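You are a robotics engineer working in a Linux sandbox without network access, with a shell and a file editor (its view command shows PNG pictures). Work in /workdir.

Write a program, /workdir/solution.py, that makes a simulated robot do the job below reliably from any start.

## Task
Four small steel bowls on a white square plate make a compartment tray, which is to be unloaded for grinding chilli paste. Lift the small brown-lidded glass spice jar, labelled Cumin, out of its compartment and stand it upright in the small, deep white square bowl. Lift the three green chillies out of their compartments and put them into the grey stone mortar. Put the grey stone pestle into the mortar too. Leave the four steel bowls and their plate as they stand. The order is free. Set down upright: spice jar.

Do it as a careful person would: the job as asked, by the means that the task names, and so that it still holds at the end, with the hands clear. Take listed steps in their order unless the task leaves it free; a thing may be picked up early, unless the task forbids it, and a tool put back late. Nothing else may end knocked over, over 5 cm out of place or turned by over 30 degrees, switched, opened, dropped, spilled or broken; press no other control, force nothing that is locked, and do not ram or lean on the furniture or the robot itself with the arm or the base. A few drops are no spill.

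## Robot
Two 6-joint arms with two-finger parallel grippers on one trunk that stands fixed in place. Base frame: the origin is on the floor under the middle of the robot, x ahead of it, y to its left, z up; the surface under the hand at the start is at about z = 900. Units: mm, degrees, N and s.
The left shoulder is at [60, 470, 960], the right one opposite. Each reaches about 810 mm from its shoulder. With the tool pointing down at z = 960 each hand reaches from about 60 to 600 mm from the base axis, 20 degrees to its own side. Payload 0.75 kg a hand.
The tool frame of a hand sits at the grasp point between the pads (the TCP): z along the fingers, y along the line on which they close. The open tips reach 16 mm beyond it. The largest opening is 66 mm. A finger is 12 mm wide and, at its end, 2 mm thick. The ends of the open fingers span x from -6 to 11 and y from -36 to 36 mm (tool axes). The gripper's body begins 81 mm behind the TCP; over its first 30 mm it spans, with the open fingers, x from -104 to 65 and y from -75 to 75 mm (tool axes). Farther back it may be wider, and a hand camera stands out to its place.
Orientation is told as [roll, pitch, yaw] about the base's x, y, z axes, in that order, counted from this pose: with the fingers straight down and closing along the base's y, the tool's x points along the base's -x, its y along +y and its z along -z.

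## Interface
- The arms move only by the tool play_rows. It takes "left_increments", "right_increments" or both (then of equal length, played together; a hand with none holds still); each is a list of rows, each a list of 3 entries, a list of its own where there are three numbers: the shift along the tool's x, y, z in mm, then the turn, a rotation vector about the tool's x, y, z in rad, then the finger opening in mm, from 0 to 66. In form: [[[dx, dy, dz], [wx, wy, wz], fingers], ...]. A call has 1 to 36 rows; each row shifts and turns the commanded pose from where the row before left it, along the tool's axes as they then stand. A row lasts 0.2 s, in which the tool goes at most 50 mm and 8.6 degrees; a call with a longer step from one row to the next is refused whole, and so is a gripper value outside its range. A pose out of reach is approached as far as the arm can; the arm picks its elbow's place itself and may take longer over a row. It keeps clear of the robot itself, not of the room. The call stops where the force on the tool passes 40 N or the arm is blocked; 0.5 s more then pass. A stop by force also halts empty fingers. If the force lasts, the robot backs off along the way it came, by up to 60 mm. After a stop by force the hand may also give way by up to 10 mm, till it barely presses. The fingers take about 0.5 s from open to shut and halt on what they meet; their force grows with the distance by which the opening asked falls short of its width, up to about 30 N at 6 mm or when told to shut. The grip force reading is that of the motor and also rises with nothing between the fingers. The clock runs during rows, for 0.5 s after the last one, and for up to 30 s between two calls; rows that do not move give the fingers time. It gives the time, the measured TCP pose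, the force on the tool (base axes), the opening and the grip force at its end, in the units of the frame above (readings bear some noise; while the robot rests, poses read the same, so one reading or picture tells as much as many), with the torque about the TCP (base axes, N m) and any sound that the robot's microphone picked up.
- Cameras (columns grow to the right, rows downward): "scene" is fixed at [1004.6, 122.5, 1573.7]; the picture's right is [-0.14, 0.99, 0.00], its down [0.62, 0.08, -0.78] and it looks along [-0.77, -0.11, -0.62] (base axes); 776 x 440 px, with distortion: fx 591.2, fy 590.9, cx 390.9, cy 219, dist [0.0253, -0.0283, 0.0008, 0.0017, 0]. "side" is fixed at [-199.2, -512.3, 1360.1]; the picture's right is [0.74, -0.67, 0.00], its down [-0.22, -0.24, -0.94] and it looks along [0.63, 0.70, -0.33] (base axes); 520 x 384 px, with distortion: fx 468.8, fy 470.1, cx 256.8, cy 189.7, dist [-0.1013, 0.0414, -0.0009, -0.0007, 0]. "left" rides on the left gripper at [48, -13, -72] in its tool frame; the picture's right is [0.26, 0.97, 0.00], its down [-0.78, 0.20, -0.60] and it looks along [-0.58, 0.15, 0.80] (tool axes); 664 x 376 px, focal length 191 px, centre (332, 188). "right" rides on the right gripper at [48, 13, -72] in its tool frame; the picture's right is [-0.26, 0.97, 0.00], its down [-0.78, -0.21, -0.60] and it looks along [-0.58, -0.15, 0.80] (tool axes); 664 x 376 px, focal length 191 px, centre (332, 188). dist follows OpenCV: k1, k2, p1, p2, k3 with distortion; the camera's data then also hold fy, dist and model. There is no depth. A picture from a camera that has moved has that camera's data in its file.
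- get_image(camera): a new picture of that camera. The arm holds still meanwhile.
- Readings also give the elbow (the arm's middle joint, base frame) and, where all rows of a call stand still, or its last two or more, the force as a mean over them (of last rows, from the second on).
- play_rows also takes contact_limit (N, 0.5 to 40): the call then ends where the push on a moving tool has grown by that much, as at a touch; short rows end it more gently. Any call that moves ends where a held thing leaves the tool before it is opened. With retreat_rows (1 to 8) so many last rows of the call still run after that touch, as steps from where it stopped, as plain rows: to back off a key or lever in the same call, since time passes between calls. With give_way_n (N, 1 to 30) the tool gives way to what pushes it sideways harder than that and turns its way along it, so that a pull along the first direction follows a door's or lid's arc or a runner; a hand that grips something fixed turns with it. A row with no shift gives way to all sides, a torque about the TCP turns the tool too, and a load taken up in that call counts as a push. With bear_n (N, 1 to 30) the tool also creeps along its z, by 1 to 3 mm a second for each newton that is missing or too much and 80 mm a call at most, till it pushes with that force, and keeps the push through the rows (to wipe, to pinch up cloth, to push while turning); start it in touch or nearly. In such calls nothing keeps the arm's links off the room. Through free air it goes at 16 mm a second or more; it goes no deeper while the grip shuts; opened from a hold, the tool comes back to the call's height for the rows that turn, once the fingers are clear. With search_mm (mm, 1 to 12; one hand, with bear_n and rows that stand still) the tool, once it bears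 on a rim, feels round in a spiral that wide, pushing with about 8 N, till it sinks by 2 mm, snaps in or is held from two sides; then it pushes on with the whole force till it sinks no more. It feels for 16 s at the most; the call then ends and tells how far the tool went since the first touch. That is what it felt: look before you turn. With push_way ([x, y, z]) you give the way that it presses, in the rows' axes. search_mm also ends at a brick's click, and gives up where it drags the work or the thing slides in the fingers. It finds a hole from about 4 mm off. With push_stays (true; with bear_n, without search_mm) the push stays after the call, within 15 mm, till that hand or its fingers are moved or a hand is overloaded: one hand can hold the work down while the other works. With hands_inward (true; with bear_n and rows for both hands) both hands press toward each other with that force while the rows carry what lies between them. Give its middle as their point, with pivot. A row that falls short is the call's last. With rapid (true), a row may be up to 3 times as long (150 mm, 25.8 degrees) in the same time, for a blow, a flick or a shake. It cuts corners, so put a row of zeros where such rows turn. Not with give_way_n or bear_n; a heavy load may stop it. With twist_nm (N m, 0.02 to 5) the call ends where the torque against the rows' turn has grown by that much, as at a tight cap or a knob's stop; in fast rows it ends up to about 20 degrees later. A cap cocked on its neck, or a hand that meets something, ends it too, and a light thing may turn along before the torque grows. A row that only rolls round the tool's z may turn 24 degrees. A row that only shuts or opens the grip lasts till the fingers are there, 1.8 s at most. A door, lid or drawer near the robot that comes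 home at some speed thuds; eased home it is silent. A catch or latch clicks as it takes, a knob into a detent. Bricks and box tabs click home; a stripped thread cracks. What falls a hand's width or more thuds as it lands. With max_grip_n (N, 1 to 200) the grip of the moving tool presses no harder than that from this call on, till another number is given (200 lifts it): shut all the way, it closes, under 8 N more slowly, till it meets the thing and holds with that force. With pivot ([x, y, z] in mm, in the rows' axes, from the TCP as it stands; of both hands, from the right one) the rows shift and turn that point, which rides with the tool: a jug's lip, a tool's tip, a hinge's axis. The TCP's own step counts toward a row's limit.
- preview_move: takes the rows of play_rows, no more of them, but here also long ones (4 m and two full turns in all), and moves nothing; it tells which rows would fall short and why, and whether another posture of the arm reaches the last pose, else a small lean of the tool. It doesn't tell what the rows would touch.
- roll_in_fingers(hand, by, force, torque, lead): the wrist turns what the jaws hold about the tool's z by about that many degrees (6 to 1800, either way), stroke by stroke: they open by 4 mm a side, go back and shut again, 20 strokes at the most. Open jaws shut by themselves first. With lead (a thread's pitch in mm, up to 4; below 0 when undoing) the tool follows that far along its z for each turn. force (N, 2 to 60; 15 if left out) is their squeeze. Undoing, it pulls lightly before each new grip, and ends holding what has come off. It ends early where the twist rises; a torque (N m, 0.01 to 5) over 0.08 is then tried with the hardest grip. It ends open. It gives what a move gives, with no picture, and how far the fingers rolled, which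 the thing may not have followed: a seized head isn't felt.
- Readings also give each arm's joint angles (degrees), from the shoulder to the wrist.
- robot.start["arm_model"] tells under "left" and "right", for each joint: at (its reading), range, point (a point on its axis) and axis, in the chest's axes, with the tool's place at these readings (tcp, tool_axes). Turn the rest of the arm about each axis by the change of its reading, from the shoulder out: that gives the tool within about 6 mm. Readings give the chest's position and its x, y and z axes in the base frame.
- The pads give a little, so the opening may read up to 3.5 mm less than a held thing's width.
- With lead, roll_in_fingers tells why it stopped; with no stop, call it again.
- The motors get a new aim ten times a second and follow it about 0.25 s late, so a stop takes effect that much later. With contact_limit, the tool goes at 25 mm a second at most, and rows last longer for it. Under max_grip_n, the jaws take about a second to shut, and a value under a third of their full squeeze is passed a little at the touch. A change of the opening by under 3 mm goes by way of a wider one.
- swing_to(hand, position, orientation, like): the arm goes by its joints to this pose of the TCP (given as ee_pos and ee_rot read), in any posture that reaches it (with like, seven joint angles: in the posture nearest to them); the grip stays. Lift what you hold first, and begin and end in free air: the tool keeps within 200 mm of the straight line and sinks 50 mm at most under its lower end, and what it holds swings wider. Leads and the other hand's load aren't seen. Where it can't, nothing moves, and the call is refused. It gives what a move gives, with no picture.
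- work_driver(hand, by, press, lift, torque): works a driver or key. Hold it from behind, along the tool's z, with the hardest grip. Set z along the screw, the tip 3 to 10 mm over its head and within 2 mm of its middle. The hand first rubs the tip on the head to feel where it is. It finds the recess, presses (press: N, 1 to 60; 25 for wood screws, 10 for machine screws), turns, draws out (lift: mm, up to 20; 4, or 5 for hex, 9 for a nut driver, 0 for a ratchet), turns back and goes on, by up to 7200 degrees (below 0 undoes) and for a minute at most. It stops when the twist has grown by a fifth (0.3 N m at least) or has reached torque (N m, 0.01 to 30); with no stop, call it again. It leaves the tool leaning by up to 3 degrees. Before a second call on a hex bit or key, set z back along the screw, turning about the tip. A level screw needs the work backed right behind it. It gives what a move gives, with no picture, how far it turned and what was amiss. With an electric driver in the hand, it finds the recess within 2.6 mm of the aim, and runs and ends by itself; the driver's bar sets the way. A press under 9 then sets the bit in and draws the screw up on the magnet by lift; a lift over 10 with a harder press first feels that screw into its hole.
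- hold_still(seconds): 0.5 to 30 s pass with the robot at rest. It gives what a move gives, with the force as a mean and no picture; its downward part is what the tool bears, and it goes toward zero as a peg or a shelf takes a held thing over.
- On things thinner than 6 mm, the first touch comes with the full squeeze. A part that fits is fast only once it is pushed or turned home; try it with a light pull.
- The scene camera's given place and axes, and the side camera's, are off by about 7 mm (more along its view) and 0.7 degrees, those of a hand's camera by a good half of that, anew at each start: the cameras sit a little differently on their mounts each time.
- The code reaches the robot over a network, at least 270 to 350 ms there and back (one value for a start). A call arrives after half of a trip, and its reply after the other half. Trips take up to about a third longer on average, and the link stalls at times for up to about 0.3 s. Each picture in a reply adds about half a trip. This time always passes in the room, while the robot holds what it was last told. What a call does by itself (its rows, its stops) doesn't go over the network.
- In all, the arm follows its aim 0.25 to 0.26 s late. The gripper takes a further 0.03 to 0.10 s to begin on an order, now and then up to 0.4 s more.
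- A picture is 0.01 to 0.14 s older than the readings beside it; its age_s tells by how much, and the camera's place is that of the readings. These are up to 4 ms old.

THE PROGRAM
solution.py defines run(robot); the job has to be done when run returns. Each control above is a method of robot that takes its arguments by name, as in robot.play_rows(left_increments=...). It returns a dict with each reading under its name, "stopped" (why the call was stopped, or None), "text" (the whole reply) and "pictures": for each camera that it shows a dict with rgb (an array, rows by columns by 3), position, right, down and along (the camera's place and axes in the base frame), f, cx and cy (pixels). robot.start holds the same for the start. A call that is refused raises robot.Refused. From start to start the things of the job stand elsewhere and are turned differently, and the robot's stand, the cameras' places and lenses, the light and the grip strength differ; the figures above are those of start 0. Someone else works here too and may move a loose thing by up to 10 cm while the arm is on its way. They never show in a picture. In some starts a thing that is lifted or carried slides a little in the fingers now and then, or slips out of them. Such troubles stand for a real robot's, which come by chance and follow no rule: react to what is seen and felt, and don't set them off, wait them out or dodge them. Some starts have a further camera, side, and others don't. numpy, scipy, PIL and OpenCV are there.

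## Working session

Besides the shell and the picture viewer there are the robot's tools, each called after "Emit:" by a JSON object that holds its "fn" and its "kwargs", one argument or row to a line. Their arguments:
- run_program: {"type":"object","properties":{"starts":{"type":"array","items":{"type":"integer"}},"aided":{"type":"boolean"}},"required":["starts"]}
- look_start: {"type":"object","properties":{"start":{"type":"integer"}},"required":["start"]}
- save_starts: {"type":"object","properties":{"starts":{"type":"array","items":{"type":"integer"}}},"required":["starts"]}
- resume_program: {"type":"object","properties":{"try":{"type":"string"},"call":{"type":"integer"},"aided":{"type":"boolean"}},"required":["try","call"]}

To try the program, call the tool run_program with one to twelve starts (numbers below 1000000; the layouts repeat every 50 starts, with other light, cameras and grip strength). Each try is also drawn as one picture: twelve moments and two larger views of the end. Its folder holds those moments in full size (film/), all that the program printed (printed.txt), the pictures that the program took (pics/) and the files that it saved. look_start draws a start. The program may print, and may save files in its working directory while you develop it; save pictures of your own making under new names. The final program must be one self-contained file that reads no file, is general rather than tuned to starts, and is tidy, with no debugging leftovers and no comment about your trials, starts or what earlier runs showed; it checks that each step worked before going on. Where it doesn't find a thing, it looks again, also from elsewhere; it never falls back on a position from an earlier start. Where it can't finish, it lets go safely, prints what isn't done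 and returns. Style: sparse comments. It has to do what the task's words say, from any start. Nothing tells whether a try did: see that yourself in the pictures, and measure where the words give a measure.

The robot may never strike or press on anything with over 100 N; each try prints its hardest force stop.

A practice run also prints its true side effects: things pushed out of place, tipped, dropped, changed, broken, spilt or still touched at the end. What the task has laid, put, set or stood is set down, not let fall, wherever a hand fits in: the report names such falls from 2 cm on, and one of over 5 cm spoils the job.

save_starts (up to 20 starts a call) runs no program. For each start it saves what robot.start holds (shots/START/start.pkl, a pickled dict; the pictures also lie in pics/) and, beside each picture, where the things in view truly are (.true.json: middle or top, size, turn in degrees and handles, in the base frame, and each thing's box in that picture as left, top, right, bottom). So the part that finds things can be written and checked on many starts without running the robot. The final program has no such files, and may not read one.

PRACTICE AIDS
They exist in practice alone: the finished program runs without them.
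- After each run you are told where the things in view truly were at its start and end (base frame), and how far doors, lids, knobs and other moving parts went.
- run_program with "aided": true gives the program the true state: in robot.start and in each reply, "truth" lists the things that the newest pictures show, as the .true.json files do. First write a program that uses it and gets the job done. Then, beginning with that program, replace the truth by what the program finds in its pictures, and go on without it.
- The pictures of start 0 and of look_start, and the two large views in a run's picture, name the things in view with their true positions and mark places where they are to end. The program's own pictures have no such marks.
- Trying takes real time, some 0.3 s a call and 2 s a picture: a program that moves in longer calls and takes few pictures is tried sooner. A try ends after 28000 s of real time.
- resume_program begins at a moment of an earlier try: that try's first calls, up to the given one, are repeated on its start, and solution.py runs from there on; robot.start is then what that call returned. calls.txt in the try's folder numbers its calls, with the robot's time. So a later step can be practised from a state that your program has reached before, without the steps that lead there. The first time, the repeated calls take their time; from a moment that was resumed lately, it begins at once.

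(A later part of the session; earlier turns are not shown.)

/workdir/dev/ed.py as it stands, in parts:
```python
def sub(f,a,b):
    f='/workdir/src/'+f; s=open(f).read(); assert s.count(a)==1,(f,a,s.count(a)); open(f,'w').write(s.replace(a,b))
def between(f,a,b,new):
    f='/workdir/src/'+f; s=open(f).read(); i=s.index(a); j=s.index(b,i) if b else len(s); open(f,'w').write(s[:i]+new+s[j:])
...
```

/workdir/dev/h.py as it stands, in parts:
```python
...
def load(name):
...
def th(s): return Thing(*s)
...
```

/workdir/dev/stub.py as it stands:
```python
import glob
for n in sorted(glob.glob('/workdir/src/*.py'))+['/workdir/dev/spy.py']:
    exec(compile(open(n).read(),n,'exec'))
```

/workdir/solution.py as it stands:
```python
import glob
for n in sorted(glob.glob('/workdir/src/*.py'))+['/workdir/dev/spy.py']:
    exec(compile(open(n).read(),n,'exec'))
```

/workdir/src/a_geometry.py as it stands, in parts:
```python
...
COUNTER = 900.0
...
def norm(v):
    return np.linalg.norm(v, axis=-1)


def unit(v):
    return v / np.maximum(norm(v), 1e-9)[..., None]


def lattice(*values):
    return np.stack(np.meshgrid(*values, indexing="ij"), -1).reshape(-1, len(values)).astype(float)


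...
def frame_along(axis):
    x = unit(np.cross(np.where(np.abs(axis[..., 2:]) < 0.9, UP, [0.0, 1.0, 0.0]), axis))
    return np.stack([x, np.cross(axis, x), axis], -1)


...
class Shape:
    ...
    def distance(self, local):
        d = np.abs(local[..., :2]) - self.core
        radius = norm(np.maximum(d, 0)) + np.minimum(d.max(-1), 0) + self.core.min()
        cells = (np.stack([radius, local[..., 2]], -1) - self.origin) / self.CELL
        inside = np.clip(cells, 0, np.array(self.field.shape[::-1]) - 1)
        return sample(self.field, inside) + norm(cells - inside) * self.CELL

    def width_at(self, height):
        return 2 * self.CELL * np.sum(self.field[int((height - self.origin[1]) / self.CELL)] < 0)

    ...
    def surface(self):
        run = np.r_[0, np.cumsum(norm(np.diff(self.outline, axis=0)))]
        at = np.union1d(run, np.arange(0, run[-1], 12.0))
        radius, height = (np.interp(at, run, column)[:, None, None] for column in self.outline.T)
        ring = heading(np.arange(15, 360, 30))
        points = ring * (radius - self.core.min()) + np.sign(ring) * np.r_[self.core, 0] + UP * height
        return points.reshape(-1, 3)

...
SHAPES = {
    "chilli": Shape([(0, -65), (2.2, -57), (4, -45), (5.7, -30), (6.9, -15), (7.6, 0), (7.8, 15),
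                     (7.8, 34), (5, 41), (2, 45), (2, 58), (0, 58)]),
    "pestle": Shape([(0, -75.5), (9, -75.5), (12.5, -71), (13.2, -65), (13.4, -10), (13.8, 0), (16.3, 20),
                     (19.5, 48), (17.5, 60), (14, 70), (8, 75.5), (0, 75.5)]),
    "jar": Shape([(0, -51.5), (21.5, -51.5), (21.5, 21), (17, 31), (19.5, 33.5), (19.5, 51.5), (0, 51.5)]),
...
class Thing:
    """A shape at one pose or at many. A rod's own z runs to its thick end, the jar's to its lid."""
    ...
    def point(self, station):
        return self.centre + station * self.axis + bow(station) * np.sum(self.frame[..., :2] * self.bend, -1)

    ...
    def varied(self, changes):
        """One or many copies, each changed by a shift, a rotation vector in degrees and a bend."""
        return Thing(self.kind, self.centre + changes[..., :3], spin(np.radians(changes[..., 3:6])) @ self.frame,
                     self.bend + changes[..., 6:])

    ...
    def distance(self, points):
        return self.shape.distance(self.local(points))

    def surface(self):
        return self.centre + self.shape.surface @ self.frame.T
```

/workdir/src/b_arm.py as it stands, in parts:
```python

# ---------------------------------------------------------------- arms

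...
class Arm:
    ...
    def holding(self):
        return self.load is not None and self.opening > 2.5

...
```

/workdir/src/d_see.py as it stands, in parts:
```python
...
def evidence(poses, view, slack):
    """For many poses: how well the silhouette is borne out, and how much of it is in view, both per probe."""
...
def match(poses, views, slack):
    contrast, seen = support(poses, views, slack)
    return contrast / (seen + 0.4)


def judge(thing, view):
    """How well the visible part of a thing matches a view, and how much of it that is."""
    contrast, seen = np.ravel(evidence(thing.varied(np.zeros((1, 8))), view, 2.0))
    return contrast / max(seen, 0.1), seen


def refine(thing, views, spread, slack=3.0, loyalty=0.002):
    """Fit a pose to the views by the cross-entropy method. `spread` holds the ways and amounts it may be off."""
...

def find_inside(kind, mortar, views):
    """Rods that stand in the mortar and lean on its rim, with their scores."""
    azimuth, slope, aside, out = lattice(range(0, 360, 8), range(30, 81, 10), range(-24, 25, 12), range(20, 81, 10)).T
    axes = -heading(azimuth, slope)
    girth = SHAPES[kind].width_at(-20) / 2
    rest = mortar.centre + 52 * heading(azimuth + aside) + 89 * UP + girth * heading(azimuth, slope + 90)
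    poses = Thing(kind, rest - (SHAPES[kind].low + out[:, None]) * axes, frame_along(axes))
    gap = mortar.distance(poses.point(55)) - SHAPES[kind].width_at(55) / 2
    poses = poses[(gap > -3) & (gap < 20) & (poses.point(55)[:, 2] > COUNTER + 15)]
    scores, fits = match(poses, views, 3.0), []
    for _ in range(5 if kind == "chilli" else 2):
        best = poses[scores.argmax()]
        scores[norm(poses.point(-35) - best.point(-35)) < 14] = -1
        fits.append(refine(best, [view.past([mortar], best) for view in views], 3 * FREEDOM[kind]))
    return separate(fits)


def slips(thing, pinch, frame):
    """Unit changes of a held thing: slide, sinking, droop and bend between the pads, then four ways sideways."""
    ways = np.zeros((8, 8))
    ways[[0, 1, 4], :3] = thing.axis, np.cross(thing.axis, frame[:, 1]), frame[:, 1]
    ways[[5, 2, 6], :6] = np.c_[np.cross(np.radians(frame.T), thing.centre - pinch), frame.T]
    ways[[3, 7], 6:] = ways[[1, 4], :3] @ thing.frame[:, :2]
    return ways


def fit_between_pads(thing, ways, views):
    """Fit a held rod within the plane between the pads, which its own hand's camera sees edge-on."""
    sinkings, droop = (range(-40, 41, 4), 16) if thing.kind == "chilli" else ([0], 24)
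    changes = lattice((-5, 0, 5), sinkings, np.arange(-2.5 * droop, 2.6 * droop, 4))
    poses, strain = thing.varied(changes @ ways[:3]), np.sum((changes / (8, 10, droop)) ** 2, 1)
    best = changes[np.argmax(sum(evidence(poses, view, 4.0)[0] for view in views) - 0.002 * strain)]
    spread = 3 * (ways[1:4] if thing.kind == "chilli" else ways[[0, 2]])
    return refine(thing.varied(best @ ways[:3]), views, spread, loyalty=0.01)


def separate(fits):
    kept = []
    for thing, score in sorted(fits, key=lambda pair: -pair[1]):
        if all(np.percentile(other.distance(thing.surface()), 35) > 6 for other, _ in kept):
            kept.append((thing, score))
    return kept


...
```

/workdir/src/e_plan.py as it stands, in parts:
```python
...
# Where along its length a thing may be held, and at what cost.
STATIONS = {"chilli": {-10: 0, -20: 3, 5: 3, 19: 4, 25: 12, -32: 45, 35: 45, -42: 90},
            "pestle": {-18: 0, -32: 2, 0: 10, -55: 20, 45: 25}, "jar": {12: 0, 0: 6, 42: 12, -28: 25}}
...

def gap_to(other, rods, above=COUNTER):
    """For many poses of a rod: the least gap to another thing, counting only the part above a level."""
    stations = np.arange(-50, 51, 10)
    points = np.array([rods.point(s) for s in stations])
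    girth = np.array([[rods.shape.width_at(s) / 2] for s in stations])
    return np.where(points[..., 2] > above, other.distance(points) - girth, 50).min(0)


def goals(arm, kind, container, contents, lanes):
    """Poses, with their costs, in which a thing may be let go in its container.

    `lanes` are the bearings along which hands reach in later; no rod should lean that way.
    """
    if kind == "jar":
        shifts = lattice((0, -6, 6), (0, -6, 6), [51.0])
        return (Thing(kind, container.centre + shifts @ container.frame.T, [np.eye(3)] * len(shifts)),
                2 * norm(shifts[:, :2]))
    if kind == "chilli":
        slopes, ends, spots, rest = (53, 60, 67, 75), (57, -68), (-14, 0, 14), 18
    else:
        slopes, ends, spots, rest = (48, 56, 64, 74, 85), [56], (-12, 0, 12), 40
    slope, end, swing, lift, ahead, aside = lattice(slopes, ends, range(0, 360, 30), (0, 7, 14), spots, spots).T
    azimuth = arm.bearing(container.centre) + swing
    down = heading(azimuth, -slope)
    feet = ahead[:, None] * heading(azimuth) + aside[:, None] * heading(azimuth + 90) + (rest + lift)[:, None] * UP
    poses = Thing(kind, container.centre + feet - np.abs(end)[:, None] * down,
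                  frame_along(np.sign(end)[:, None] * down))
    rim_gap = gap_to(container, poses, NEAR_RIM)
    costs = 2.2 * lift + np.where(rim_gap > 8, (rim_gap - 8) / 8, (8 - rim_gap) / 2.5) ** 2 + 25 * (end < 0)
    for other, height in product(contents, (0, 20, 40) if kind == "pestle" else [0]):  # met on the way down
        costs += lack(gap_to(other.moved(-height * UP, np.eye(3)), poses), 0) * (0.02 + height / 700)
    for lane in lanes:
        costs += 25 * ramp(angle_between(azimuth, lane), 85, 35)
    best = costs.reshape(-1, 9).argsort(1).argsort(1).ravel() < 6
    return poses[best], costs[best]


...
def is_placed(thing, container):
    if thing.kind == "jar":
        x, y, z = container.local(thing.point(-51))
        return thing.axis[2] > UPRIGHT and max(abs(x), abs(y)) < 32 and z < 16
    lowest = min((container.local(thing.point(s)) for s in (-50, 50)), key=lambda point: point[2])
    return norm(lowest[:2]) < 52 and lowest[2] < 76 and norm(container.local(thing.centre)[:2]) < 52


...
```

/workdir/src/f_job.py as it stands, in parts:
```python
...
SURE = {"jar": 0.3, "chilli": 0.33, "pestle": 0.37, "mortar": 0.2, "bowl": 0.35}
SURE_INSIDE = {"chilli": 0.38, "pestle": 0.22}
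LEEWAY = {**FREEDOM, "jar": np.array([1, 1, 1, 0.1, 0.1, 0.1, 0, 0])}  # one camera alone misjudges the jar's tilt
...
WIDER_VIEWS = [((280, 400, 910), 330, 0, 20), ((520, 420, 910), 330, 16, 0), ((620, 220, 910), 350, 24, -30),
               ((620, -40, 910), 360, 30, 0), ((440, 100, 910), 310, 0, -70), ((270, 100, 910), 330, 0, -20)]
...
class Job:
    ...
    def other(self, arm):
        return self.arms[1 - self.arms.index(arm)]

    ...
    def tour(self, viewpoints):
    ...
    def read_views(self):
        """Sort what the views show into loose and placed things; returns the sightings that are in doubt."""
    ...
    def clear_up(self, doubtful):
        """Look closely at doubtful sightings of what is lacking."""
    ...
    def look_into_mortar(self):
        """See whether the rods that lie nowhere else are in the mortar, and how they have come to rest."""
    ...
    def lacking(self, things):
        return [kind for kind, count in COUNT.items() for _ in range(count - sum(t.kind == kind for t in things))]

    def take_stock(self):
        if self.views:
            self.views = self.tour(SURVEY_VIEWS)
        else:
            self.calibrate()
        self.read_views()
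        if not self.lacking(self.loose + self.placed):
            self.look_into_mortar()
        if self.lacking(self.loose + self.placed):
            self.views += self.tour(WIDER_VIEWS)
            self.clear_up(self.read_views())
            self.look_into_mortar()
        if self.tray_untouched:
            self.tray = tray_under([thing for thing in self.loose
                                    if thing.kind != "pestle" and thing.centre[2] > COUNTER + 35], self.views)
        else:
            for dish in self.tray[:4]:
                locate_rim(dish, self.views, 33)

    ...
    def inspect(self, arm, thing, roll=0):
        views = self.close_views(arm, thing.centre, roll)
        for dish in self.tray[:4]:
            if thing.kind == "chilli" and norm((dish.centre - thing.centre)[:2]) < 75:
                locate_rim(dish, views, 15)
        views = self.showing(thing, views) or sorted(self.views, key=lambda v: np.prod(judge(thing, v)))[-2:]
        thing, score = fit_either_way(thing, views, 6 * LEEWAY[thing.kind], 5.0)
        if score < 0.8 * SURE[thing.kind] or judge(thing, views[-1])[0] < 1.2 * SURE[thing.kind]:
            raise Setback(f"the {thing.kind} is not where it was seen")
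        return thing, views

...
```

View /workdir/dev/g1.png

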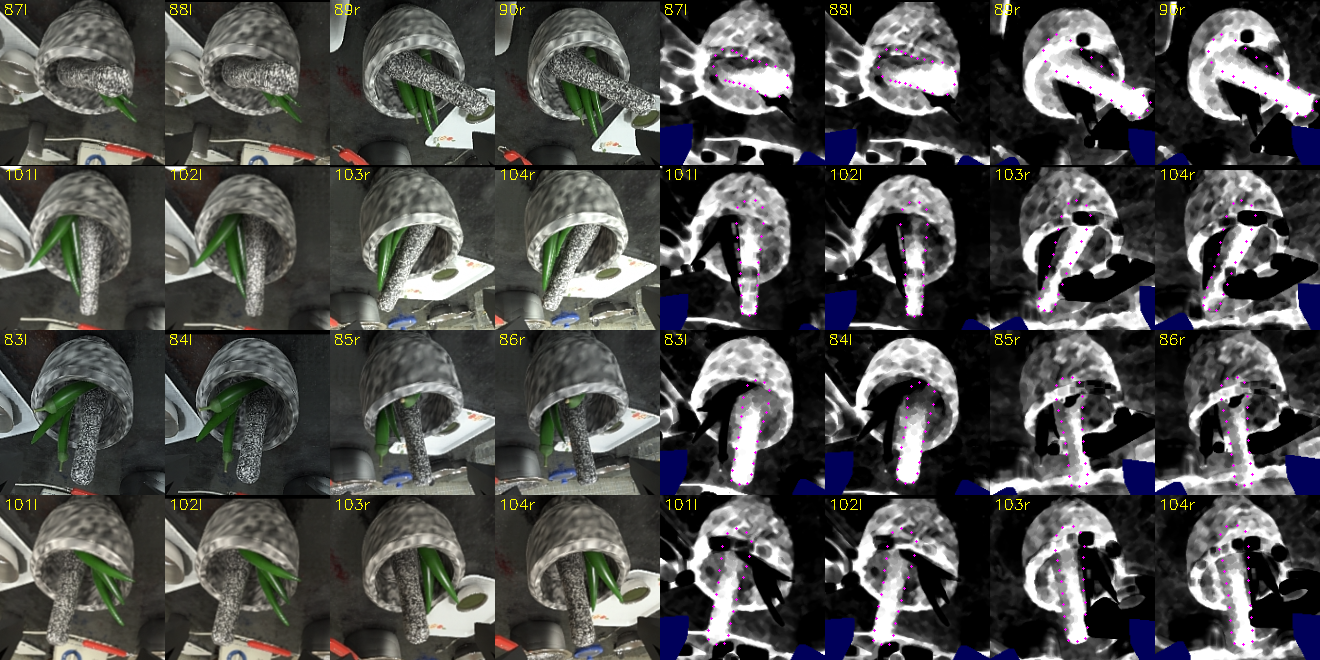

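```bash
cd /workdir && cp -r src src_039 && cd dev && cat m2.py && python3 - <<'E'
from ed import *
between(D,'def find_inside','    scores, fits = match(poses, views, 3.0), []','''def find_inside(kind, mortar, views):
    """Rods that stand in the mortar, upright or leaning, with their scores."""
    x, y, z, *lean = lattice(*[range(-24, 25, 12)] * 2, (21, 36), *[np.arange(-0.84, 0.85, 0.12)] * 2).T
    axes = unit(np.c_[np.transpose(lean), -np.sqrt(np.maximum(1 - np.hypot(*lean) ** 2, 0.1))])
    poses = Thing(kind, mortar.centre + np.c_[x, y, z + SHAPES[kind].width_at(55) / 2] - 55 * axes, frame_along(axes))
    poses = poses[gap_to(mortar, poses) > -5]
''')
between(P,'def gap_to','def goals','')
sub(G,'''# ---------------------------------------------------------------- arms''' if 0 else '''        return self.centre + self.shape.surface @ self.frame.T
''','''        return self.centre + self.shape.surface @ self.frame.T


def gap_to(other, rods, above=COUNTER):
    """For many poses of a rod: the least gap to another thing, counting only the part above a level."""
    stations = np.arange(-50, 51, 10)
    points = np.array([rods.point(s) for s in stations])
    girth = np.array([[rods.shape.width_at(s) / 2] for s in stations])
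    return np.where(points[..., 2] > above, other.distance(points) - girth, 50).min(0)
''')
E
cat ed.py; sed -n '/^def find_inside/,/^def slips/p' ../src/d_see.py; grep -n -B3 -A3 "^def goals" ../src/e_plan.py
```

```text
from h import *
for n in sys.argv[1:]:
    A,E,V,L=load(n); out=n[:3]+' '+n[9:]
    for e in [e for e in L['events'] if e['name']=='stock'][-2:]:
        SV=[V[i] for i in e['views']]; T={(t['name'],t.get('yaw',0)//8):t for v in SV for t in v.truth}.values()
        m=refine(things([t for t in T if t['name']=='mortar'])[0],SV,4*STANDING)[0]; mc=[t for t in T if t['name']=='mortar'][0]['centre']; off=(m.centre-mc)*[1,1,0]
        P=[t for t in T if t['name']=='pestle'][0]; t,s=find_inside('pestle',m,SV)[0]; ins=norm(np.subtract(P['centre'],mc)[:2])<55
        out+=' | %s %.2f e%d %s'%('IN ' if ins else 'out',s,norm(t.centre-off-P['centre']),'P' if is_placed(t,m) else '-')
        if not ins: out+=' ch '+' '.join('%.2f/%d'%(s,min(norm(t.point(-3.5)-off-u['centre']) for u in T if u['name']=='chilli')) for t,s in find_inside('chilli',m,SV)[:4])
        for v in SV: v.__dict__.pop('cues',0)
    print(out,flush=True)
def sub(f,a,b):
    f='/workdir/src/'+f; s=open(f).read(); assert s.count(a)==1,(f,a,s.count(a)); open(f,'w').write(s.replace(a,b))
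def between(f,a,b,new):
    f='/workdir/src/'+f; s=open(f).read(); i=s.index(a); j=s.index(b,i) if b else len(s); open(f,'w').write(s[:i]+new+s[j:])
G,A,C,D,P,J='a_geometry.py b_arm.py c_eye.py d_see.py e_plan.py f_job.py'.split()
def find_inside(kind, mortar, views):
    """Rods that stand in the mortar, upright or leaning, with their scores."""
    x, y, z, *lean = lattice(*[range(-24, 25, 12)] * 2, (21, 36), *[np.arange(-0.84, 0.85, 0.12)] * 2).T
    axes = unit(np.c_[np.transpose(lean), -np.sqrt(np.maximum(1 - np.hypot(*lean) ** 2, 0.1))])
    poses = Thing(kind, mortar.centre + np.c_[x, y, z + SHAPES[kind].width_at(55) / 2] - 55 * axes, frame_along(axes))
    poses = poses[gap_to(mortar, poses) > -5]
    scores, fits = match(poses, views, 3.0), []
    for _ in range(5 if kind == "chilli" else 2):
        best = poses[scores.argmax()]
        scores[norm(poses.point(-35) - best.point(-35)) < 14] = -1
        fits.append(refine(best, [view.past([mortar], best) for view in views], 3 * FREEDOM[kind]))
    return separate(fits)


def slips(thing, pinch, frame):
113-    return index, position, frame, slant
114-
115-
116:def goals(arm, kind, container, contents, lanes):
117-    """Poses, with their costs, in which a thing may be let go in its container.
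118-
119-    `lanes` are the bearings along which hands reach in later; no rod should lean that way.
```

```bash
cd /workdir/dev && cat > m4.py <<'E'
from h import *
for n in sys.argv[1:]:
    A,E,V,L=load(n); seen=set()
    for e in [e for e in L['events'] if e['name']=='inside'][:5]:
        if e['views'][0] in seen or len(seen)>=2: continue
        seen.add(e['views'][0])
        SV=[V[i] for i in e['views'][:16]]; T={(t['name'],t.get('yaw',0)//8):t for v in SV for t in v.truth}.values(); m=th(e['thing']); out=n[:3]+' '+n[9:]
        mc=[t for t in T if t['name']=='mortar'][0]['centre']; off=(m.centre-mc)*[1,1,0]
        P=[t for t in T if t['name']=='pestle'][0]; ins=norm(np.subtract(P['centre'],mc)[:2])<55; t0=time.time()
        out+=' IN ' if ins else ' out'
        for W in (SV,SV[:4]):
            t,s=find_inside('pestle',m,W)[0]
            out+=' | %.2f e%d %s'%(s,norm(t.centre-off-P['centre']),'P' if is_placed(t,m) else '-')
            out+=' ch '+' '.join('%.2f/%d'%(s,min(norm(t.point(-3.5)-off-u['centre']) for u in T if u['name']=='chilli')) for t,s in find_inside('chilli',m,W)[:4])
        for v in SV: v.__dict__.pop('cues',0)
        print(out,'%.0fs'%(time.time()-t0),flush=True)
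E
export OMP_NUM_THREADS=1 OPENBLAS_NUM_THREADS=1; python3 m4.py 039_start{271,306,318} & python3 m4.py 039_start{410,416,423}; wait
```

```text
039 271 out | 0.19 e258 P ch 0.80/9 0.47/8 0.38/22 | 0.27 e258 P ch 0.68/3 0.50/9 0.44/27 5s
039 410 out | 0.13 e214 P ch 0.37/11 0.24/27 0.24/27 | 0.14 e252 P ch 0.40/14 0.38/23 0.34/41 5s
039 271 out | 0.10 e247 P ch 0.73/5 0.40/21 0.38/32 0.35/18 | 0.14 e231 P ch 0.78/5 0.47/8 0.32/31 4s
039 410 out | 0.13 e325 P ch 0.37/11 0.29/11 0.25/27 0.24/26 | 0.15 e333 P ch 0.39/17 0.34/30 0.34/23 0.25/24 4s
039 306 out | 0.16 e293 P ch 0.53/24 0.45/11 0.29/17 0.26/21 | 0.26 e280 P ch 0.59/24 0.48/15 0.41/58 0.38/16 5s
039 416 out | 0.21 e231 P ch 0.53/6 0.48/12 0.45/8 0.44/5 | 0.26 e229 P ch 0.48/12 0.47/11 5s
039 416 IN  | 0.35 e9 P ch 0.54/10 0.46/4 0.41/17 | 0.31 e11 P ch 0.50/7 0.45/15 4s
039 306 out | 0.15 e320 P ch 0.53/23 0.49/12 0.29/17 0.24/20 | 0.26 e313 P ch 0.60/23 0.48/13 0.40/57 0.39/15 5s
039 318 out | 0.19 e274 P ch 0.50/8 0.41/11 0.31/28 | 0.25 e262 P ch 0.46/4 0.39/27 0.38/22 0.29/18 4s
039 423 out | 0.21 e364 P ch 0.60/6 0.33/17 0.33/18 | 0.28 e364 - ch 0.60/7 0.45/21 0.39/6 5s
039 318 IN  | 0.33 e12 P ch 0.41/55 0.31/37 0.21/17 | 0.40 e12 P ch 0.54/61 0.36/35 0.17/19 5s
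039 423 out | 0.19 e277 P ch 0.61/6 0.35/16 | 0.29 e276 - ch 0.62/6 0.38/7 0.38/19 5s
```

```bash
cd /workdir/dev && sed -i "s/for e in \[e for e in L\['events'\] if e\['name'\]=='inside'\]\[:5\]:/for e in [e for e in L['events'] if e['name']=='inside'][-1:]:/" m4.py; export OMP_NUM_THREADS=1 OPENBLAS_NUM_THREADS=1; python3 m4.py 039_start{410,423}; python3 - <<'E'
import re,glob,numpy as np
R={}
for f in glob.glob('/workdir/runs/0[23]*/log.txt'):
    for l in open(f):
        m=re.search(r'inspect v\d+ (\S+) (\w+)\(.*?err\[(.*?)\]',l)
        if m:
            e=np.linalg.norm(eval(m[3])); R.setdefault((m[2],e<25),[]).append(float(m[1]))
        m=re.search(r'find (pestle) v\S+ \| (\S+) .*?err\[(.*?)\]',l)
        if m:
            e=np.linalg.norm(eval(m[3])); R.setdefault(('find',e<25),[]).append(float(m[2]))
for k,v in sorted(R.items()): v=sorted(v); print(k,len(v),v[:10] if k[1] else v[-10:])
E
```

```text
039 410 IN  | 0.35 e5 P ch 0.62/9 0.47/9 0.29/18 | 0.38 e4 P ch 0.45/22 0.42/8 0.42/10 0.37/17 5s
039 423 IN  | 0.39 e3 P ch 0.34/7 0.34/24 | 0.42 e3 P ch 0.45/7 0.45/30 0.36/4 0.34/28 5s
('chilli', np.False_) 3 [0.57, 0.59, 0.6]
('chilli', np.True_) 163 [0.0, 0.72, 0.72, 0.74, 0.74, 0.74, 0.74, 0.75, 0.75, 0.75]
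('find', np.False_) 35 [0.28, 0.28, 0.29, 0.29, 0.29, 0.3, 0.31, 0.32, 0.32, 0.33]
('find', np.True_) 184 [0.42, 0.43, 0.44, 0.44, 0.45, 0.45, 0.46, 0.46, 0.46, 0.46]
('jar', np.True_) 54 [0.41, 0.44, 0.45, 0.49, 0.51, 0.51, 0.52, 0.53, 0.53, 0.54]
('pestle', np.False_) 6 [0.12, 0.13, 0.23, 0.31, 0.35, 0.39]
('pestle', np.True_) 61 [0.52, 0.59, 0.6, 0.63, 0.63, 0.63, 0.64, 0.65, 0.65, 0.65]
```

```bash
cd /workdir/dev && python3 - <<'E'
from ed import *
sub(P,', 35: 45, -42: 90}',', 35: 45}')
sub(A,'self.opening > 2.5','self.opening > 1.2')
sub(D,'''        if all(np.percentile(other.distance(thing.surface()), 35) > 6 for other, _ in kept):''','''        if all(np.percentile(other.distance(thing.surface()), 35) > 6 and norm(other.centre - thing.centre) > 11
               for other, _ in kept):''')
sub(D,'''    ways = np.zeros((8, 8))
''','''    ways = np.zeros((8, 8))
    frame = frame * [-1, -1, 1] if thing.axis @ frame[:, 0] > 0 else frame
''')
between(D,'    sinkings, droop = ','    return refine(thing.varied(best @ ways[:3])','''    soft = thing.kind == "chilli"
    sinkings, droops = (range(-40, 41, 4), range(-40, 41, 4)) if soft else (range(-8, 9, 4), range(-24, 61, 4))
    changes = lattice((-5, 0, 5), sinkings, droops)
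    poses = thing.varied(changes @ ways[:3])
    strain = np.sum((changes / ((8, 10, 16) if soft else (8, 5, 24))) ** 2, 1)
    best = changes[np.argmax(sum(evidence(poses, view, 4.0)[0] for view in views) - 0.002 * strain)]
    spread = 3 * (ways[1:4] if soft else ways[:3])
''')
sub(J,'''SURE_INSIDE = {"chilli": 0.38, "pestle": 0.22}''','''SURE_CLOSE = {"jar": 0.25, "chilli": 0.27, "pestle": 0.44}
SURE_INSIDE = {"chilli": 0.38, "pestle": 0.26}''')
sub(J,'''        if score < 0.8 * SURE[thing.kind] or judge(thing, views[-1])[0] < 1.2 * SURE[thing.kind]:
''','''        sunken = min(thing.point(-50)[2], thing.point(50)[2]) < COUNTER - 10
        if sunken or score < SURE_CLOSE[thing.kind] or judge(thing, views[-1])[0] < 1.2 * SURE[thing.kind]:
''')
sub(J,'''        if not self.lacking(self.loose + self.placed):
            self.look_into_mortar()
        if self.lacking(self.loose + self.placed):
            self.views += self.tour(WIDER_VIEWS)
            self.clear_up(self.read_views())
            self.look_into_mortar()
''','''        if not self.tray_untouched:
            self.look_into_mortar()
        if self.lacking(self.loose + self.placed):
            self.views += self.tour(WIDER_VIEWS)
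            self.clear_up(self.read_views())
''')
E
cd .. && printf 'def run(robot):\n    print(robot.start["right_grip_width"], robot.start["right_force"], robot.start["text"][-300:])\n    raise RuntimeError("probe")\n' > solution.py
```

```text
(no output)
```

Emit:
{"fn": "resume_program", "kwargs": {
  "try": "039_start271",
  "call": 104
}}

```text
start 271: the program crashed; ended at 251 s after 0 calls; force stops 0; side effects: chilli is still touched; picture: runs/040_start271/film.png
truly, at the start (base frame, mm): spice jar middle [503.0, -123.0, 957.0], turned -90.0 degrees; square bowl middle [431.0, 48.0, 929.0], turned 124.0 degrees; chilli middle [503.0, -217.0, 949.0], turned -90.0 degrees; mortar middle [609.0, 53.0, 945.0], turned 79.0 degrees; chilli middle [597.0, -123.0, 949.0], turned -90.0 degrees; chilli middle [597.0, -217.0, 949.0], turned -90.0 degrees; pestle middle [510.0, 249.0, 919.0], turned -28.0 degrees; lid middle [503.0, -123.0, 1001.0], turned -90.0 degrees; small steel bowl middle [503.0, -217.0, 921.0], turned -90.0 degrees; small steel bowl middle [503.0, -123.0, 921.0], turned -90.0 degrees; square plate middle [550.0, -170.0, 908.0], turned -90.0 degrees; small steel bowl middle [597.0, -217.0, 921.0], turned -90.0 degrees; small steel bowl middle [597.0, -123.0, 921.0], turned -90.0 degrees
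truly, at the end (base frame, mm): spice jar middle [432.0, 52.0, 953.0], turned -79.0 degrees; square bowl middle [431.0, 48.0, 929.0], turned 124.0 degrees; chilli middle [503.0, -217.0, 949.0], turned -90.0 degrees; mortar middle [609.0, 53.0, 945.0], turned 79.0 degrees; chilli middle [621.0, 76.0, 971.0], turned -159.0 degrees; chilli middle [618.0, 21.0, 1046.0], turned 40.0 degrees; pestle middle [510.0, 249.0, 919.0], turned -28.0 degrees; lid middle [432.0, 52.0, 997.0], turned -79.0 degrees; small steel bowl middle [597.0, -123.0, 921.0], turned -90.0 degrees; small steel bowl middle [503.0, -123.0, 921.0], turned -90.0 degrees; square plate middle [550.0, -170.0, 908.0], turned -90.0 degrees; chilli paste bowl middle [685.0, 247.0, 918.0], turned -90.0 degrees; small steel bowl middle [605.0, -231.0, 921.0], turned -103.0 degrees; small steel bowl middle [503.0, -217.0, 921.0], turned -90.0 degrees; strainer middle [897.0, 56.0, 976.0], turned -139.0 degrees; square plate middle [745.0, 306.0, 908.0], turned -85.0 degrees
truly, parts that move: socket switch turns from -8 (shut) to 8 (open) degrees: 8 at the start, 8 to 8 on the way, 8 at the end
2.8 [-17.0, -15.3, -2.3] ip_width: 2.8
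right_grasp_force: 9.0
right_joint angles: [39.8, 41.1, 0.0, 59.0, 1.6, -12.6, 17.3]
right_elbow: [242.7, -316.6, 1147.3]
right joints allow a turn about the tool's z of: [160.0, -190.0]
chest position: [-0.0, -0.0, 960.0]
chest axes: [[1.0, 0.0, 0.0], [0.0, 1.0, 0.0], [0.0, 0.0, 1.0]]
Traceback (most recent call last):
  File "solution.py", line 3, in run
    raise RuntimeError("probe")
RuntimeError: probe
```

Emit:
{"fn": "resume_program", "kwargs": {
  "try": "039_start271",
  "call": 105
}}

```text
start 271: the program crashed; ended at 255 s after 0 calls; force stops 0; side effects: chilli is still touched; picture: runs/041_start271/film.png
truly, at the start (base frame, mm): spice jar middle [503.0, -123.0, 957.0], turned -90.0 degrees; square bowl middle [431.0, 48.0, 929.0], turned 124.0 degrees; chilli middle [503.0, -217.0, 949.0], turned -90.0 degrees; mortar middle [609.0, 53.0, 945.0], turned 79.0 degrees; chilli middle [597.0, -123.0, 949.0], turned -90.0 degrees; chilli middle [597.0, -217.0, 949.0], turned -90.0 degrees; pestle middle [510.0, 249.0, 919.0], turned -28.0 degrees; lid middle [503.0, -123.0, 1001.0], turned -90.0 degrees; small steel bowl middle [503.0, -217.0, 921.0], turned -90.0 degrees; small steel bowl middle [503.0, -123.0, 921.0], turned -90.0 degrees; square plate middle [550.0, -170.0, 908.0], turned -90.0 degrees; small steel bowl middle [597.0, -217.0, 921.0], turned -90.0 degrees; small steel bowl middle [597.0, -123.0, 921.0], turned -90.0 degrees
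truly, at the end (base frame, mm): spice jar middle [432.0, 52.0, 953.0], turned -79.0 degrees; square bowl middle [431.0, 48.0, 929.0], turned 124.0 degrees; chilli middle [503.0, -217.0, 949.0], turned -90.0 degrees; mortar middle [609.0, 53.0, 945.0], turned 79.0 degrees; chilli middle [621.0, 76.0, 971.0], turned -159.0 degrees; chilli middle [623.0, 24.0, 984.0], turned -169.0 degrees; pestle middle [510.0, 249.0, 919.0], turned -28.0 degrees; small steel bowl middle [597.0, -123.0, 921.0], turned -90.0 degrees; lid middle [432.0, 52.0, 997.0], turned -79.0 degrees; small steel bowl middle [503.0, -123.0, 921.0], turned -90.0 degrees; square plate middle [550.0, -170.0, 908.0], turned -90.0 degrees; chilli paste bowl middle [685.0, 247.0, 918.0], turned -90.0 degrees; small steel bowl middle [605.0, -231.0, 921.0], turned -103.0 degrees; small steel bowl middle [503.0, -217.0, 921.0], turned -90.0 degrees; strainer middle [897.0, 56.0, 976.0], turned -139.0 degrees; square plate middle [745.0, 306.0, 908.0], turned -85.0 degrees
2.8 [5.2, 4.4, 12.2] h: 2.8
right_grasp_force: 9.0
right_joint angles: [39.6, 46.5, 0.0, 58.0, 0.7, -12.7, 18.0]
right_elbow: [255.7, -306.6, 1123.3]
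right joints allow a turn about the tool's z of: [160.0, -190.0]
chest position: [-0.1, -0.0, 960.0]
chest axes: [[1.0, 0.0, 0.0002], [0.0, 1.0, 0.0], [-0.0002, 0.0, 1.0]]
Traceback (most recent call last):
  File "solution.py", line 3, in run
    raise RuntimeError("probe")
RuntimeError: probe
```

Emit:
{"fn": "resume_program", "kwargs": {
  "try": "039_start271",
  "call": 110
}}

```text
start 271: the program crashed; ended at 263 s after 0 calls; force stops 0; side effects: chilli is still touched; picture: runs/042_start271/film.png
truly, at the start (base frame, mm): spice jar middle [503.0, -123.0, 957.0], turned -90.0 degrees; square bowl middle [431.0, 48.0, 929.0], turned 124.0 degrees; chilli middle [503.0, -217.0, 949.0], turned -90.0 degrees; mortar middle [609.0, 53.0, 945.0], turned 79.0 degrees; chilli middle [597.0, -123.0, 949.0], turned -90.0 degrees; chilli middle [597.0, -217.0, 949.0], turned -90.0 degrees; pestle middle [510.0, 249.0, 919.0], turned -28.0 degrees; lid middle [503.0, -123.0, 1001.0], turned -90.0 degrees; small steel bowl middle [503.0, -217.0, 921.0], turned -90.0 degrees; small steel bowl middle [503.0, -123.0, 921.0], turned -90.0 degrees; square plate middle [550.0, -170.0, 908.0], turned -90.0 degrees; small steel bowl middle [597.0, -217.0, 921.0], turned -90.0 degrees; small steel bowl middle [597.0, -123.0, 921.0], turned -90.0 degrees
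truly, at the end (base frame, mm): spice jar middle [432.0, 52.0, 953.0], turned -79.0 degrees; square bowl middle [431.0, 48.0, 929.0], turned 124.0 degrees; chilli middle [503.0, -217.0, 949.0], turned -90.0 degrees; mortar middle [609.0, 53.0, 945.0], turned 79.0 degrees; chilli middle [621.0, 76.0, 971.0], turned -159.0 degrees; chilli middle [621.0, 22.0, 1050.0], turned 76.0 degrees; pestle middle [510.0, 249.0, 919.0], turned -28.0 degrees; lid middle [432.0, 52.0, 997.0], turned -79.0 degrees; small steel bowl middle [597.0, -123.0, 921.0], turned -90.0 degrees; small steel bowl middle [503.0, -123.0, 921.0], turned -90.0 degrees; square plate middle [550.0, -170.0, 908.0], turned -90.0 degrees; chilli paste bowl middle [685.0, 247.0, 918.0], turned -90.0 degrees; small steel bowl middle [605.0, -231.0, 921.0], turned -103.0 degrees; small steel bowl middle [503.0, -217.0, 921.0], turned -90.0 degrees; strainer middle [897.0, 56.0, 976.0], turned -139.0 degrees; square plate middle [745.0, 306.0, 908.0], turned -85.0 degrees
2.9 [-17.7, -15.1, -2.5] ip_width: 2.9
right_grasp_force: 8.7
right_joint angles: [39.6, 41.9, 0.0, 56.7, 0.8, -11.3, 18.2]
right_elbow: [249.8, -312.9, 1142.6]
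right joints allow a turn about the tool's z of: [160.0, -200.0]
chest position: [-0.0, -0.0, 960.0]
chest axes: [[1.0, 0.0, 0.0], [0.0, 1.0, 0.0], [0.0, 0.0, 1.0]]
Traceback (most recent call last):
  File "solution.py", line 3, in run
    raise RuntimeError("probe")
RuntimeError: probe
```

Emit:
{"fn": "resume_program", "kwargs": {
  "try": "039_start271",
  "call": 113
}}

```text
start 271: the program crashed; ended at 271 s after 0 calls; force stops 0; side effects: chilli was dropped, not set down; chilli was let fall 9 cm into its place; picture: runs/043_start271/film.png
truly, at the start (base frame, mm): spice jar middle [503.0, -123.0, 957.0], turned -90.0 degrees; square bowl middle [431.0, 48.0, 929.0], turned 124.0 degrees; chilli middle [503.0, -217.0, 949.0], turned -90.0 degrees; mortar middle [609.0, 53.0, 945.0], turned 79.0 degrees; chilli middle [597.0, -123.0, 949.0], turned -90.0 degrees; chilli middle [597.0, -217.0, 949.0], turned -90.0 degrees; pestle middle [510.0, 249.0, 919.0], turned -28.0 degrees; lid middle [503.0, -123.0, 1001.0], turned -90.0 degrees; small steel bowl middle [503.0, -217.0, 921.0], turned -90.0 degrees; small steel bowl middle [503.0, -123.0, 921.0], turned -90.0 degrees; square plate middle [550.0, -170.0, 908.0], turned -90.0 degrees; small steel bowl middle [597.0, -217.0, 921.0], turned -90.0 degrees; small steel bowl middle [597.0, -123.0, 921.0], turned -90.0 degrees
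truly, at the end (base frame, mm): spice jar middle [432.0, 52.0, 953.0], turned -79.0 degrees; square bowl middle [431.0, 48.0, 929.0], turned 124.0 degrees; chilli middle [503.0, -217.0, 949.0], turned -90.0 degrees; mortar middle [609.0, 53.0, 945.0], turned 79.0 degrees; chilli middle [621.0, 76.0, 971.0], turned -159.0 degrees; chilli middle [591.0, 48.0, 960.0], turned -36.0 degrees; pestle middle [510.0, 249.0, 919.0], turned -28.0 degrees; lid middle [432.0, 52.0, 997.0], turned -79.0 degrees; small steel bowl middle [597.0, -123.0, 921.0], turned -90.0 degrees; small steel bowl middle [503.0, -123.0, 921.0], turned -90.0 degrees; square plate middle [550.0, -170.0, 908.0], turned -90.0 degrees; small steel bowl middle [605.0, -231.0, 921.0], turned -103.0 degrees; small steel bowl middle [503.0, -217.0, 921.0], turned -90.0 degrees; chilli paste bowl middle [685.0, 247.0, 918.0], turned -90.0 degrees; strainer middle [897.0, 56.0, 976.0], turned -139.0 degrees; square plate middle [745.0, 306.0, 908.0], turned -85.0 degrees
35.8 [5.5, 4.2, -6.1] p_width: 35.8
right_grasp_force: 0.0
right_joint angles: [39.6, 31.2, 0.0, 62.4, -3.3, -6.2, 22.0]
right_elbow: [215.7, -340.6, 1186.3]
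right joints allow a turn about the tool's z of: [160.0, -200.0]
chest position: [-0.0, -0.0, 960.0]
chest axes: [[1.0, 0.0, 0.0], [0.0, 1.0, 0.0], [0.0, 0.0, 1.0]]
Traceback (most recent call last):
  File "solution.py", line 3, in run
    raise RuntimeError("probe")
RuntimeError: probe
```

Emit:
{"fn": "resume_program", "kwargs": {
  "try": "039_start271",
  "call": 169
}}

```text
start 271: the program crashed; ended at 463 s after 0 calls; force stops 0; side effects: chilli is still touched; chilli was dropped, not set down; chilli does not stay where it was left; chilli was let fall 9 cm into its place; picture: runs/044_start271/film.png
truly, at the start (base frame, mm): spice jar middle [503.0, -123.0, 957.0], turned -90.0 degrees; square bowl middle [431.0, 48.0, 929.0], turned 124.0 degrees; chilli middle [503.0, -217.0, 949.0], turned -90.0 degrees; mortar middle [609.0, 53.0, 945.0], turned 79.0 degrees; chilli middle [597.0, -123.0, 949.0], turned -90.0 degrees; chilli middle [597.0, -217.0, 949.0], turned -90.0 degrees; pestle middle [510.0, 249.0, 919.0], turned -28.0 degrees; lid middle [503.0, -123.0, 1001.0], turned -90.0 degrees; small steel bowl middle [503.0, -217.0, 921.0], turned -90.0 degrees; small steel bowl middle [503.0, -123.0, 921.0], turned -90.0 degrees; square plate middle [550.0, -170.0, 908.0], turned -90.0 degrees; small steel bowl middle [597.0, -217.0, 921.0], turned -90.0 degrees; small steel bowl middle [597.0, -123.0, 921.0], turned -90.0 degrees
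truly, at the end (base frame, mm): spice jar middle [432.0, 52.0, 953.0], turned -79.0 degrees; square bowl middle [431.0, 48.0, 929.0], turned 124.0 degrees; chilli middle [617.0, 38.0, 1062.0], turned -129.0 degrees; mortar middle [609.0, 53.0, 945.0], turned 79.0 degrees; chilli middle [621.0, 76.0, 971.0], turned -159.0 degrees; chilli middle [591.0, 48.0, 960.0], turned -36.0 degrees; pestle middle [510.0, 249.0, 919.0], turned -28.0 degrees; lid middle [432.0, 52.0, 997.0], turned -79.0 degrees; small steel bowl middle [597.0, -123.0, 921.0], turned -90.0 degrees; small steel bowl middle [503.0, -123.0, 921.0], turned -90.0 degrees; chilli paste bowl middle [685.0, 247.0, 918.0], turned -90.0 degrees; square plate middle [550.0, -170.0, 908.0], turned -90.0 degrees; small steel bowl middle [605.0, -231.0, 921.0], turned -103.0 degrees; small steel bowl middle [503.0, -217.0, 921.0], turned -91.0 degrees; strainer middle [897.0, 56.0, 976.0], turned -139.0 degrees; square plate middle [745.0, 306.0, 908.0], turned -85.0 degrees
truly, parts that move: socket switch turns from -8 (shut) to 8 (open) degrees: 8 at the start, 8 to 8 on the way, 8 at the end
7.0 [3.4, 0.4, 5.4] rip_width: 7.0
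right_grasp_force: 12.8
right_joint angles: [41.2, 44.8, 0.0, 48.6, 4.3, 4.0, -0.9]
right_elbow: [247.7, -304.6, 1131.3]
right joints allow a turn about the tool's z of: [190.0, -180.0]
chest position: [-0.0, -0.0, 960.0]
chest axes: [[1.0, 0.0, 0.0], [0.0, 1.0, 0.0], [0.0, 0.0, 1.0]]
Traceback (most recent call last):
  File "solution.py", line 3, in run
    raise RuntimeError("probe")
RuntimeError: probe
```

Emit:
{"fn": "resume_program", "kwargs": {
  "try": "039_start271",
  "call": 170
}}

```text
start 271: the program crashed; ended at 466 s after 0 calls; force stops 0; side effects: chilli is still touched; chilli was dropped, not set down; chilli does not stay where it was left; chilli was let fall 9 cm into its place; picture: runs/045_start271/film.png
truly, at the start (base frame, mm): spice jar middle [503.0, -123.0, 957.0], turned -90.0 degrees; square bowl middle [431.0, 48.0, 929.0], turned 124.0 degrees; chilli middle [503.0, -217.0, 949.0], turned -90.0 degrees; mortar middle [609.0, 53.0, 945.0], turned 79.0 degrees; chilli middle [597.0, -123.0, 949.0], turned -90.0 degrees; chilli middle [597.0, -217.0, 949.0], turned -90.0 degrees; pestle middle [510.0, 249.0, 919.0], turned -28.0 degrees; lid middle [503.0, -123.0, 1001.0], turned -90.0 degrees; small steel bowl middle [503.0, -217.0, 921.0], turned -90.0 degrees; small steel bowl middle [503.0, -123.0, 921.0], turned -90.0 degrees; square plate middle [550.0, -170.0, 908.0], turned -90.0 degrees; small steel bowl middle [597.0, -217.0, 921.0], turned -90.0 degrees; small steel bowl middle [597.0, -123.0, 921.0], turned -90.0 degrees
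truly, at the end (base frame, mm): spice jar middle [432.0, 52.0, 953.0], turned -79.0 degrees; square bowl middle [431.0, 48.0, 929.0], turned 124.0 degrees; chilli middle [621.0, 41.0, 991.0], turned -125.0 degrees; mortar middle [609.0, 53.0, 945.0], turned 79.0 degrees; chilli middle [621.0, 76.0, 971.0], turned -159.0 degrees; chilli middle [598.0, 54.0, 959.0], turned -38.0 degrees; pestle middle [510.0, 249.0, 919.0], turned -28.0 degrees; small steel bowl middle [597.0, -123.0, 921.0], turned -90.0 degrees; lid middle [432.0, 52.0, 997.0], turned -79.0 degrees; small steel bowl middle [503.0, -123.0, 921.0], turned -90.0 degrees; chilli paste bowl middle [685.0, 247.0, 918.0], turned -90.0 degrees; square plate middle [550.0, -170.0, 908.0], turned -90.0 degrees; small steel bowl middle [605.0, -231.0, 921.0], turned -103.0 degrees; small steel bowl middle [503.0, -217.0, 921.0], turned -91.0 degrees; square plate middle [745.0, 306.0, 908.0], turned -85.0 degrees; strainer middle [897.0, 56.0, 976.0], turned -139.0 degrees
6.9 [-10.8, -9.6, 5.4] th: 6.9
right_grasp_force: 12.7
right_joint angles: [41.2, 49.8, 0.0, 49.4, 3.7, 3.5, -0.4]
right_elbow: [257.7, -295.6, 1108.3]
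right joints allow a turn about the tool's z of: [190.0, -190.0]
chest position: [-0.1, -0.0, 960.0]
chest axes: [[1.0, 0.0, 0.0001], [0.0, 1.0, 0.0], [-0.0001, 0.0, 1.0]]
Traceback (most recent call last):
  File "solution.py", line 3, in run
    raise RuntimeError("probe")
RuntimeError: probe
```

Emit:
{"fn": "resume_program", "kwargs": {
  "try": "039_start271",
  "call": 176
}}

```text
start 271: the program crashed; ended at 486 s after 0 calls; force stops 0; side effects: chilli was dropped, not set down; chilli was let fall 9 cm into its place; picture: runs/046_start271/film.png
truly, at the start (base frame, mm): spice jar middle [503.0, -123.0, 957.0], turned -90.0 degrees; square bowl middle [431.0, 48.0, 929.0], turned 124.0 degrees; chilli middle [503.0, -217.0, 949.0], turned -90.0 degrees; mortar middle [609.0, 53.0, 945.0], turned 79.0 degrees; chilli middle [597.0, -123.0, 949.0], turned -90.0 degrees; chilli middle [597.0, -217.0, 949.0], turned -90.0 degrees; pestle middle [510.0, 249.0, 919.0], turned -28.0 degrees; lid middle [503.0, -123.0, 1001.0], turned -90.0 degrees; small steel bowl middle [503.0, -217.0, 921.0], turned -90.0 degrees; small steel bowl middle [503.0, -123.0, 921.0], turned -90.0 degrees; square plate middle [550.0, -170.0, 908.0], turned -90.0 degrees; small steel bowl middle [597.0, -217.0, 921.0], turned -90.0 degrees; small steel bowl middle [597.0, -123.0, 921.0], turned -90.0 degrees
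truly, at the end (base frame, mm): spice jar middle [432.0, 52.0, 953.0], turned -79.0 degrees; square bowl middle [431.0, 48.0, 929.0], turned 124.0 degrees; chilli middle [637.0, 34.0, 970.0], turned -149.0 degrees; mortar middle [609.0, 53.0, 945.0], turned 79.0 degrees; chilli middle [621.0, 76.0, 971.0], turned -159.0 degrees; chilli middle [598.0, 55.0, 959.0], turned -39.0 degrees; pestle middle [510.0, 249.0, 919.0], turned -28.0 degrees; lid middle [432.0, 52.0, 997.0], turned -79.0 degrees; small steel bowl middle [503.0, -217.0, 921.0], turned -91.0 degrees; small steel bowl middle [503.0, -123.0, 921.0], turned -90.0 degrees; square plate middle [550.0, -170.0, 908.0], turned -90.0 degrees; small steel bowl middle [605.0, -231.0, 921.0], turned -103.0 degrees; small steel bowl middle [597.0, -123.0, 921.0], turned -90.0 degrees; chilli paste bowl middle [685.0, 247.0, 918.0], turned -90.0 degrees; peeled garlic clove middle [660.0, -478.0, 908.0]; garlic bowl middle [670.0, -480.0, 912.0], turned -90.0 degrees
66.0 [6.3, 4.0, -1.1] taken
Traceback (most recent call last):
  File "solution.py", line 3, in run
    raise RuntimeError("probe")
RuntimeError: probe
```

```bash
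cd /workdir && cp dev/stub.py solution.py; cat dev/P2; cat dev/p2.py 2>/dev/null | head -40; W=150 dev/L 039_start271 140 185 'move lift\|find \|aside' | head -30
```

```text
export OMP_NUM_THREADS=1 OPENBLAS_NUM_THREADS=1; cd /workdir/dev
(python3 p2.py 035_start21 035_start71 035_start121 031_start250 031_start256 031_start258 031_start259 031_start260 031_start266 028_start210 >o1.txt 2>&1 & python3 p2.py 025_start151 025_start160 025_start164 025_start165 025_start166 025_start167 028_start209 028_start213 028_start217 028_start216 > o2.txt 2>&1; wait); cat o1.txt o2.txt
from h import *
np.set_printoptions(precision=0)
for n in sys.argv[1:]:
    A,E,V,L=load(n); J=Job(types.SimpleNamespace(start=L['start'])); J.arms=[A['right'],A['left']]
    st=[e for e in L['events'] if e['name']=='stock'][0]; SV=[V[i] for i in st['views']]
    T={(t['name'],tuple(np.round(np.array(t['centre'])/30+.37))):t for v in SV for t in v.truth}; W=things(T.values())
    J.containers={t.kind:refine(t,SV,4*STANDING)[0] for t in W if t.kind not in COUNT}
    J.tray=tray_under([t for t in W if t.kind in('jar','chilli')],SV)
    J.placed=[Thing('jar',J.containers['bowl'].centre+[0,0,54])]
    I={}
    for e in L['events']:
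        if e['name']=='inspect' and e['thing'][0]=='chilli' and e['clock']<380: I[int(np.argmin([norm(b.centre-e['out'][1]) for b in J.tray[:4]]))]=e
    J.loose=[th(e['out']) for e in I.values()]+[t for t in W if t.kind=='pestle']; out=n[9:]+' %d'%norm((J.containers['mortar'].centre-J.arms[0].shoulder)[:2]); t0=time.process_time()
    for k,e in I.items():
        t=J.loose.pop(0); obs=J.obstacles(); locate_rim(J.tray[k],[V[i] for i in e['views']],15)
        c,s,q,a=min([(*plan_pick(a,t,J.goals(a,t.kind),obs,[]),a) for a in J.arms],key=lambda p:p[0])
        if q is None: out+=' |NONE'; continue
        p,f=a.forward(q); a.load=t.moved(-f.T@p,f.T); w=t.shape.width_at(s); a.opening=w-1; r=plan_place(a,J.goals(a,t.kind),obs)
        u=a.load.moved(*a.forward(r)); J.placed.append(u)
        out+=' |%d%s c%d s%d gap%.1f r%d %ssl%d foot%d'%(k,a.name[0].upper(),c,s,rim_clearance(gape(w),p[None],f[None],J.tray)[0],np.degrees(np.arcsin(f[2,1])),'T' if u.axis[2]>0 else '',np.degrees(np.arcsin(abs(u.axis[2]))),min(u.point(-65)[2],u.point(58)[2])-921)
    print(out,'%.0fs'%(time.process_time()-t0),flush=True)
 141 move lower miss [1.2 2.2 4.3] g 41.3
 141 lowered short 4 err [ 3. -1. 2.] z [902.0, 1005.0] call 58
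 144 grip 55.3 -> 55.3 [433. 53. 977.3]
 150 RELEASED jar err [ 3. -1. 2.] z [902.0, 1005.0] moved [1. 2. 0.] z [903.0, 1003.0]
 150 PICK chilli(596,-130,949) az-84 el-1 err[-1,-7,0] y-90 t1 z938-961 call 62 rss 318
 150 plan right 66 -20 [ 37. 39. 57. -11. 51. -56.] 2.1s
 163 rim 15 [ 596. -125.] by [-1.5 0. ] err [-1. -2.]
 163 inspect v26 0.78 chilli(597,-126,946) az-88 el3 err[0,-3,-3] y-90 t1 z938-961 0.90/1.0 0.92/1.0
 163 plan right 110 -20 [ 37. 43. 49. -9. 58. -57.] 2.9s
 169 pick v27 0.86 chilli(596,-128,946) az-87 el3 err[-1,-5,-3] y-90 t1 z938-961 0.80/1.0 0.90/1.0 1.00/0.9
 173 move pick miss [-0.6 0.6 -0.6] g 28.0
 173 pick v28 0.91 chilli(596,-130,947) az-88 el5 err[-1,-7,-2] y-90 t1 z938-961 0.91/1.0 1.00/0.9 0.99/0.8
 176 move pick miss [ 0.7 0.4 -0.6] g 28.0
 178 grip 0.0 -> 12.5 [ 597.8 -108. 952.7]
 180 check_load v29 0.73 chilli(600,-138,1007) az-86 el-6 err[-2,-12,-4] y-93 t21 z991-1032 1.00/0.5
 180 place [43. 51. 51. 7. -4. -7.] [ 620.9 46.9 1014.8] chilli(622,49,986) az-144 el-75
```

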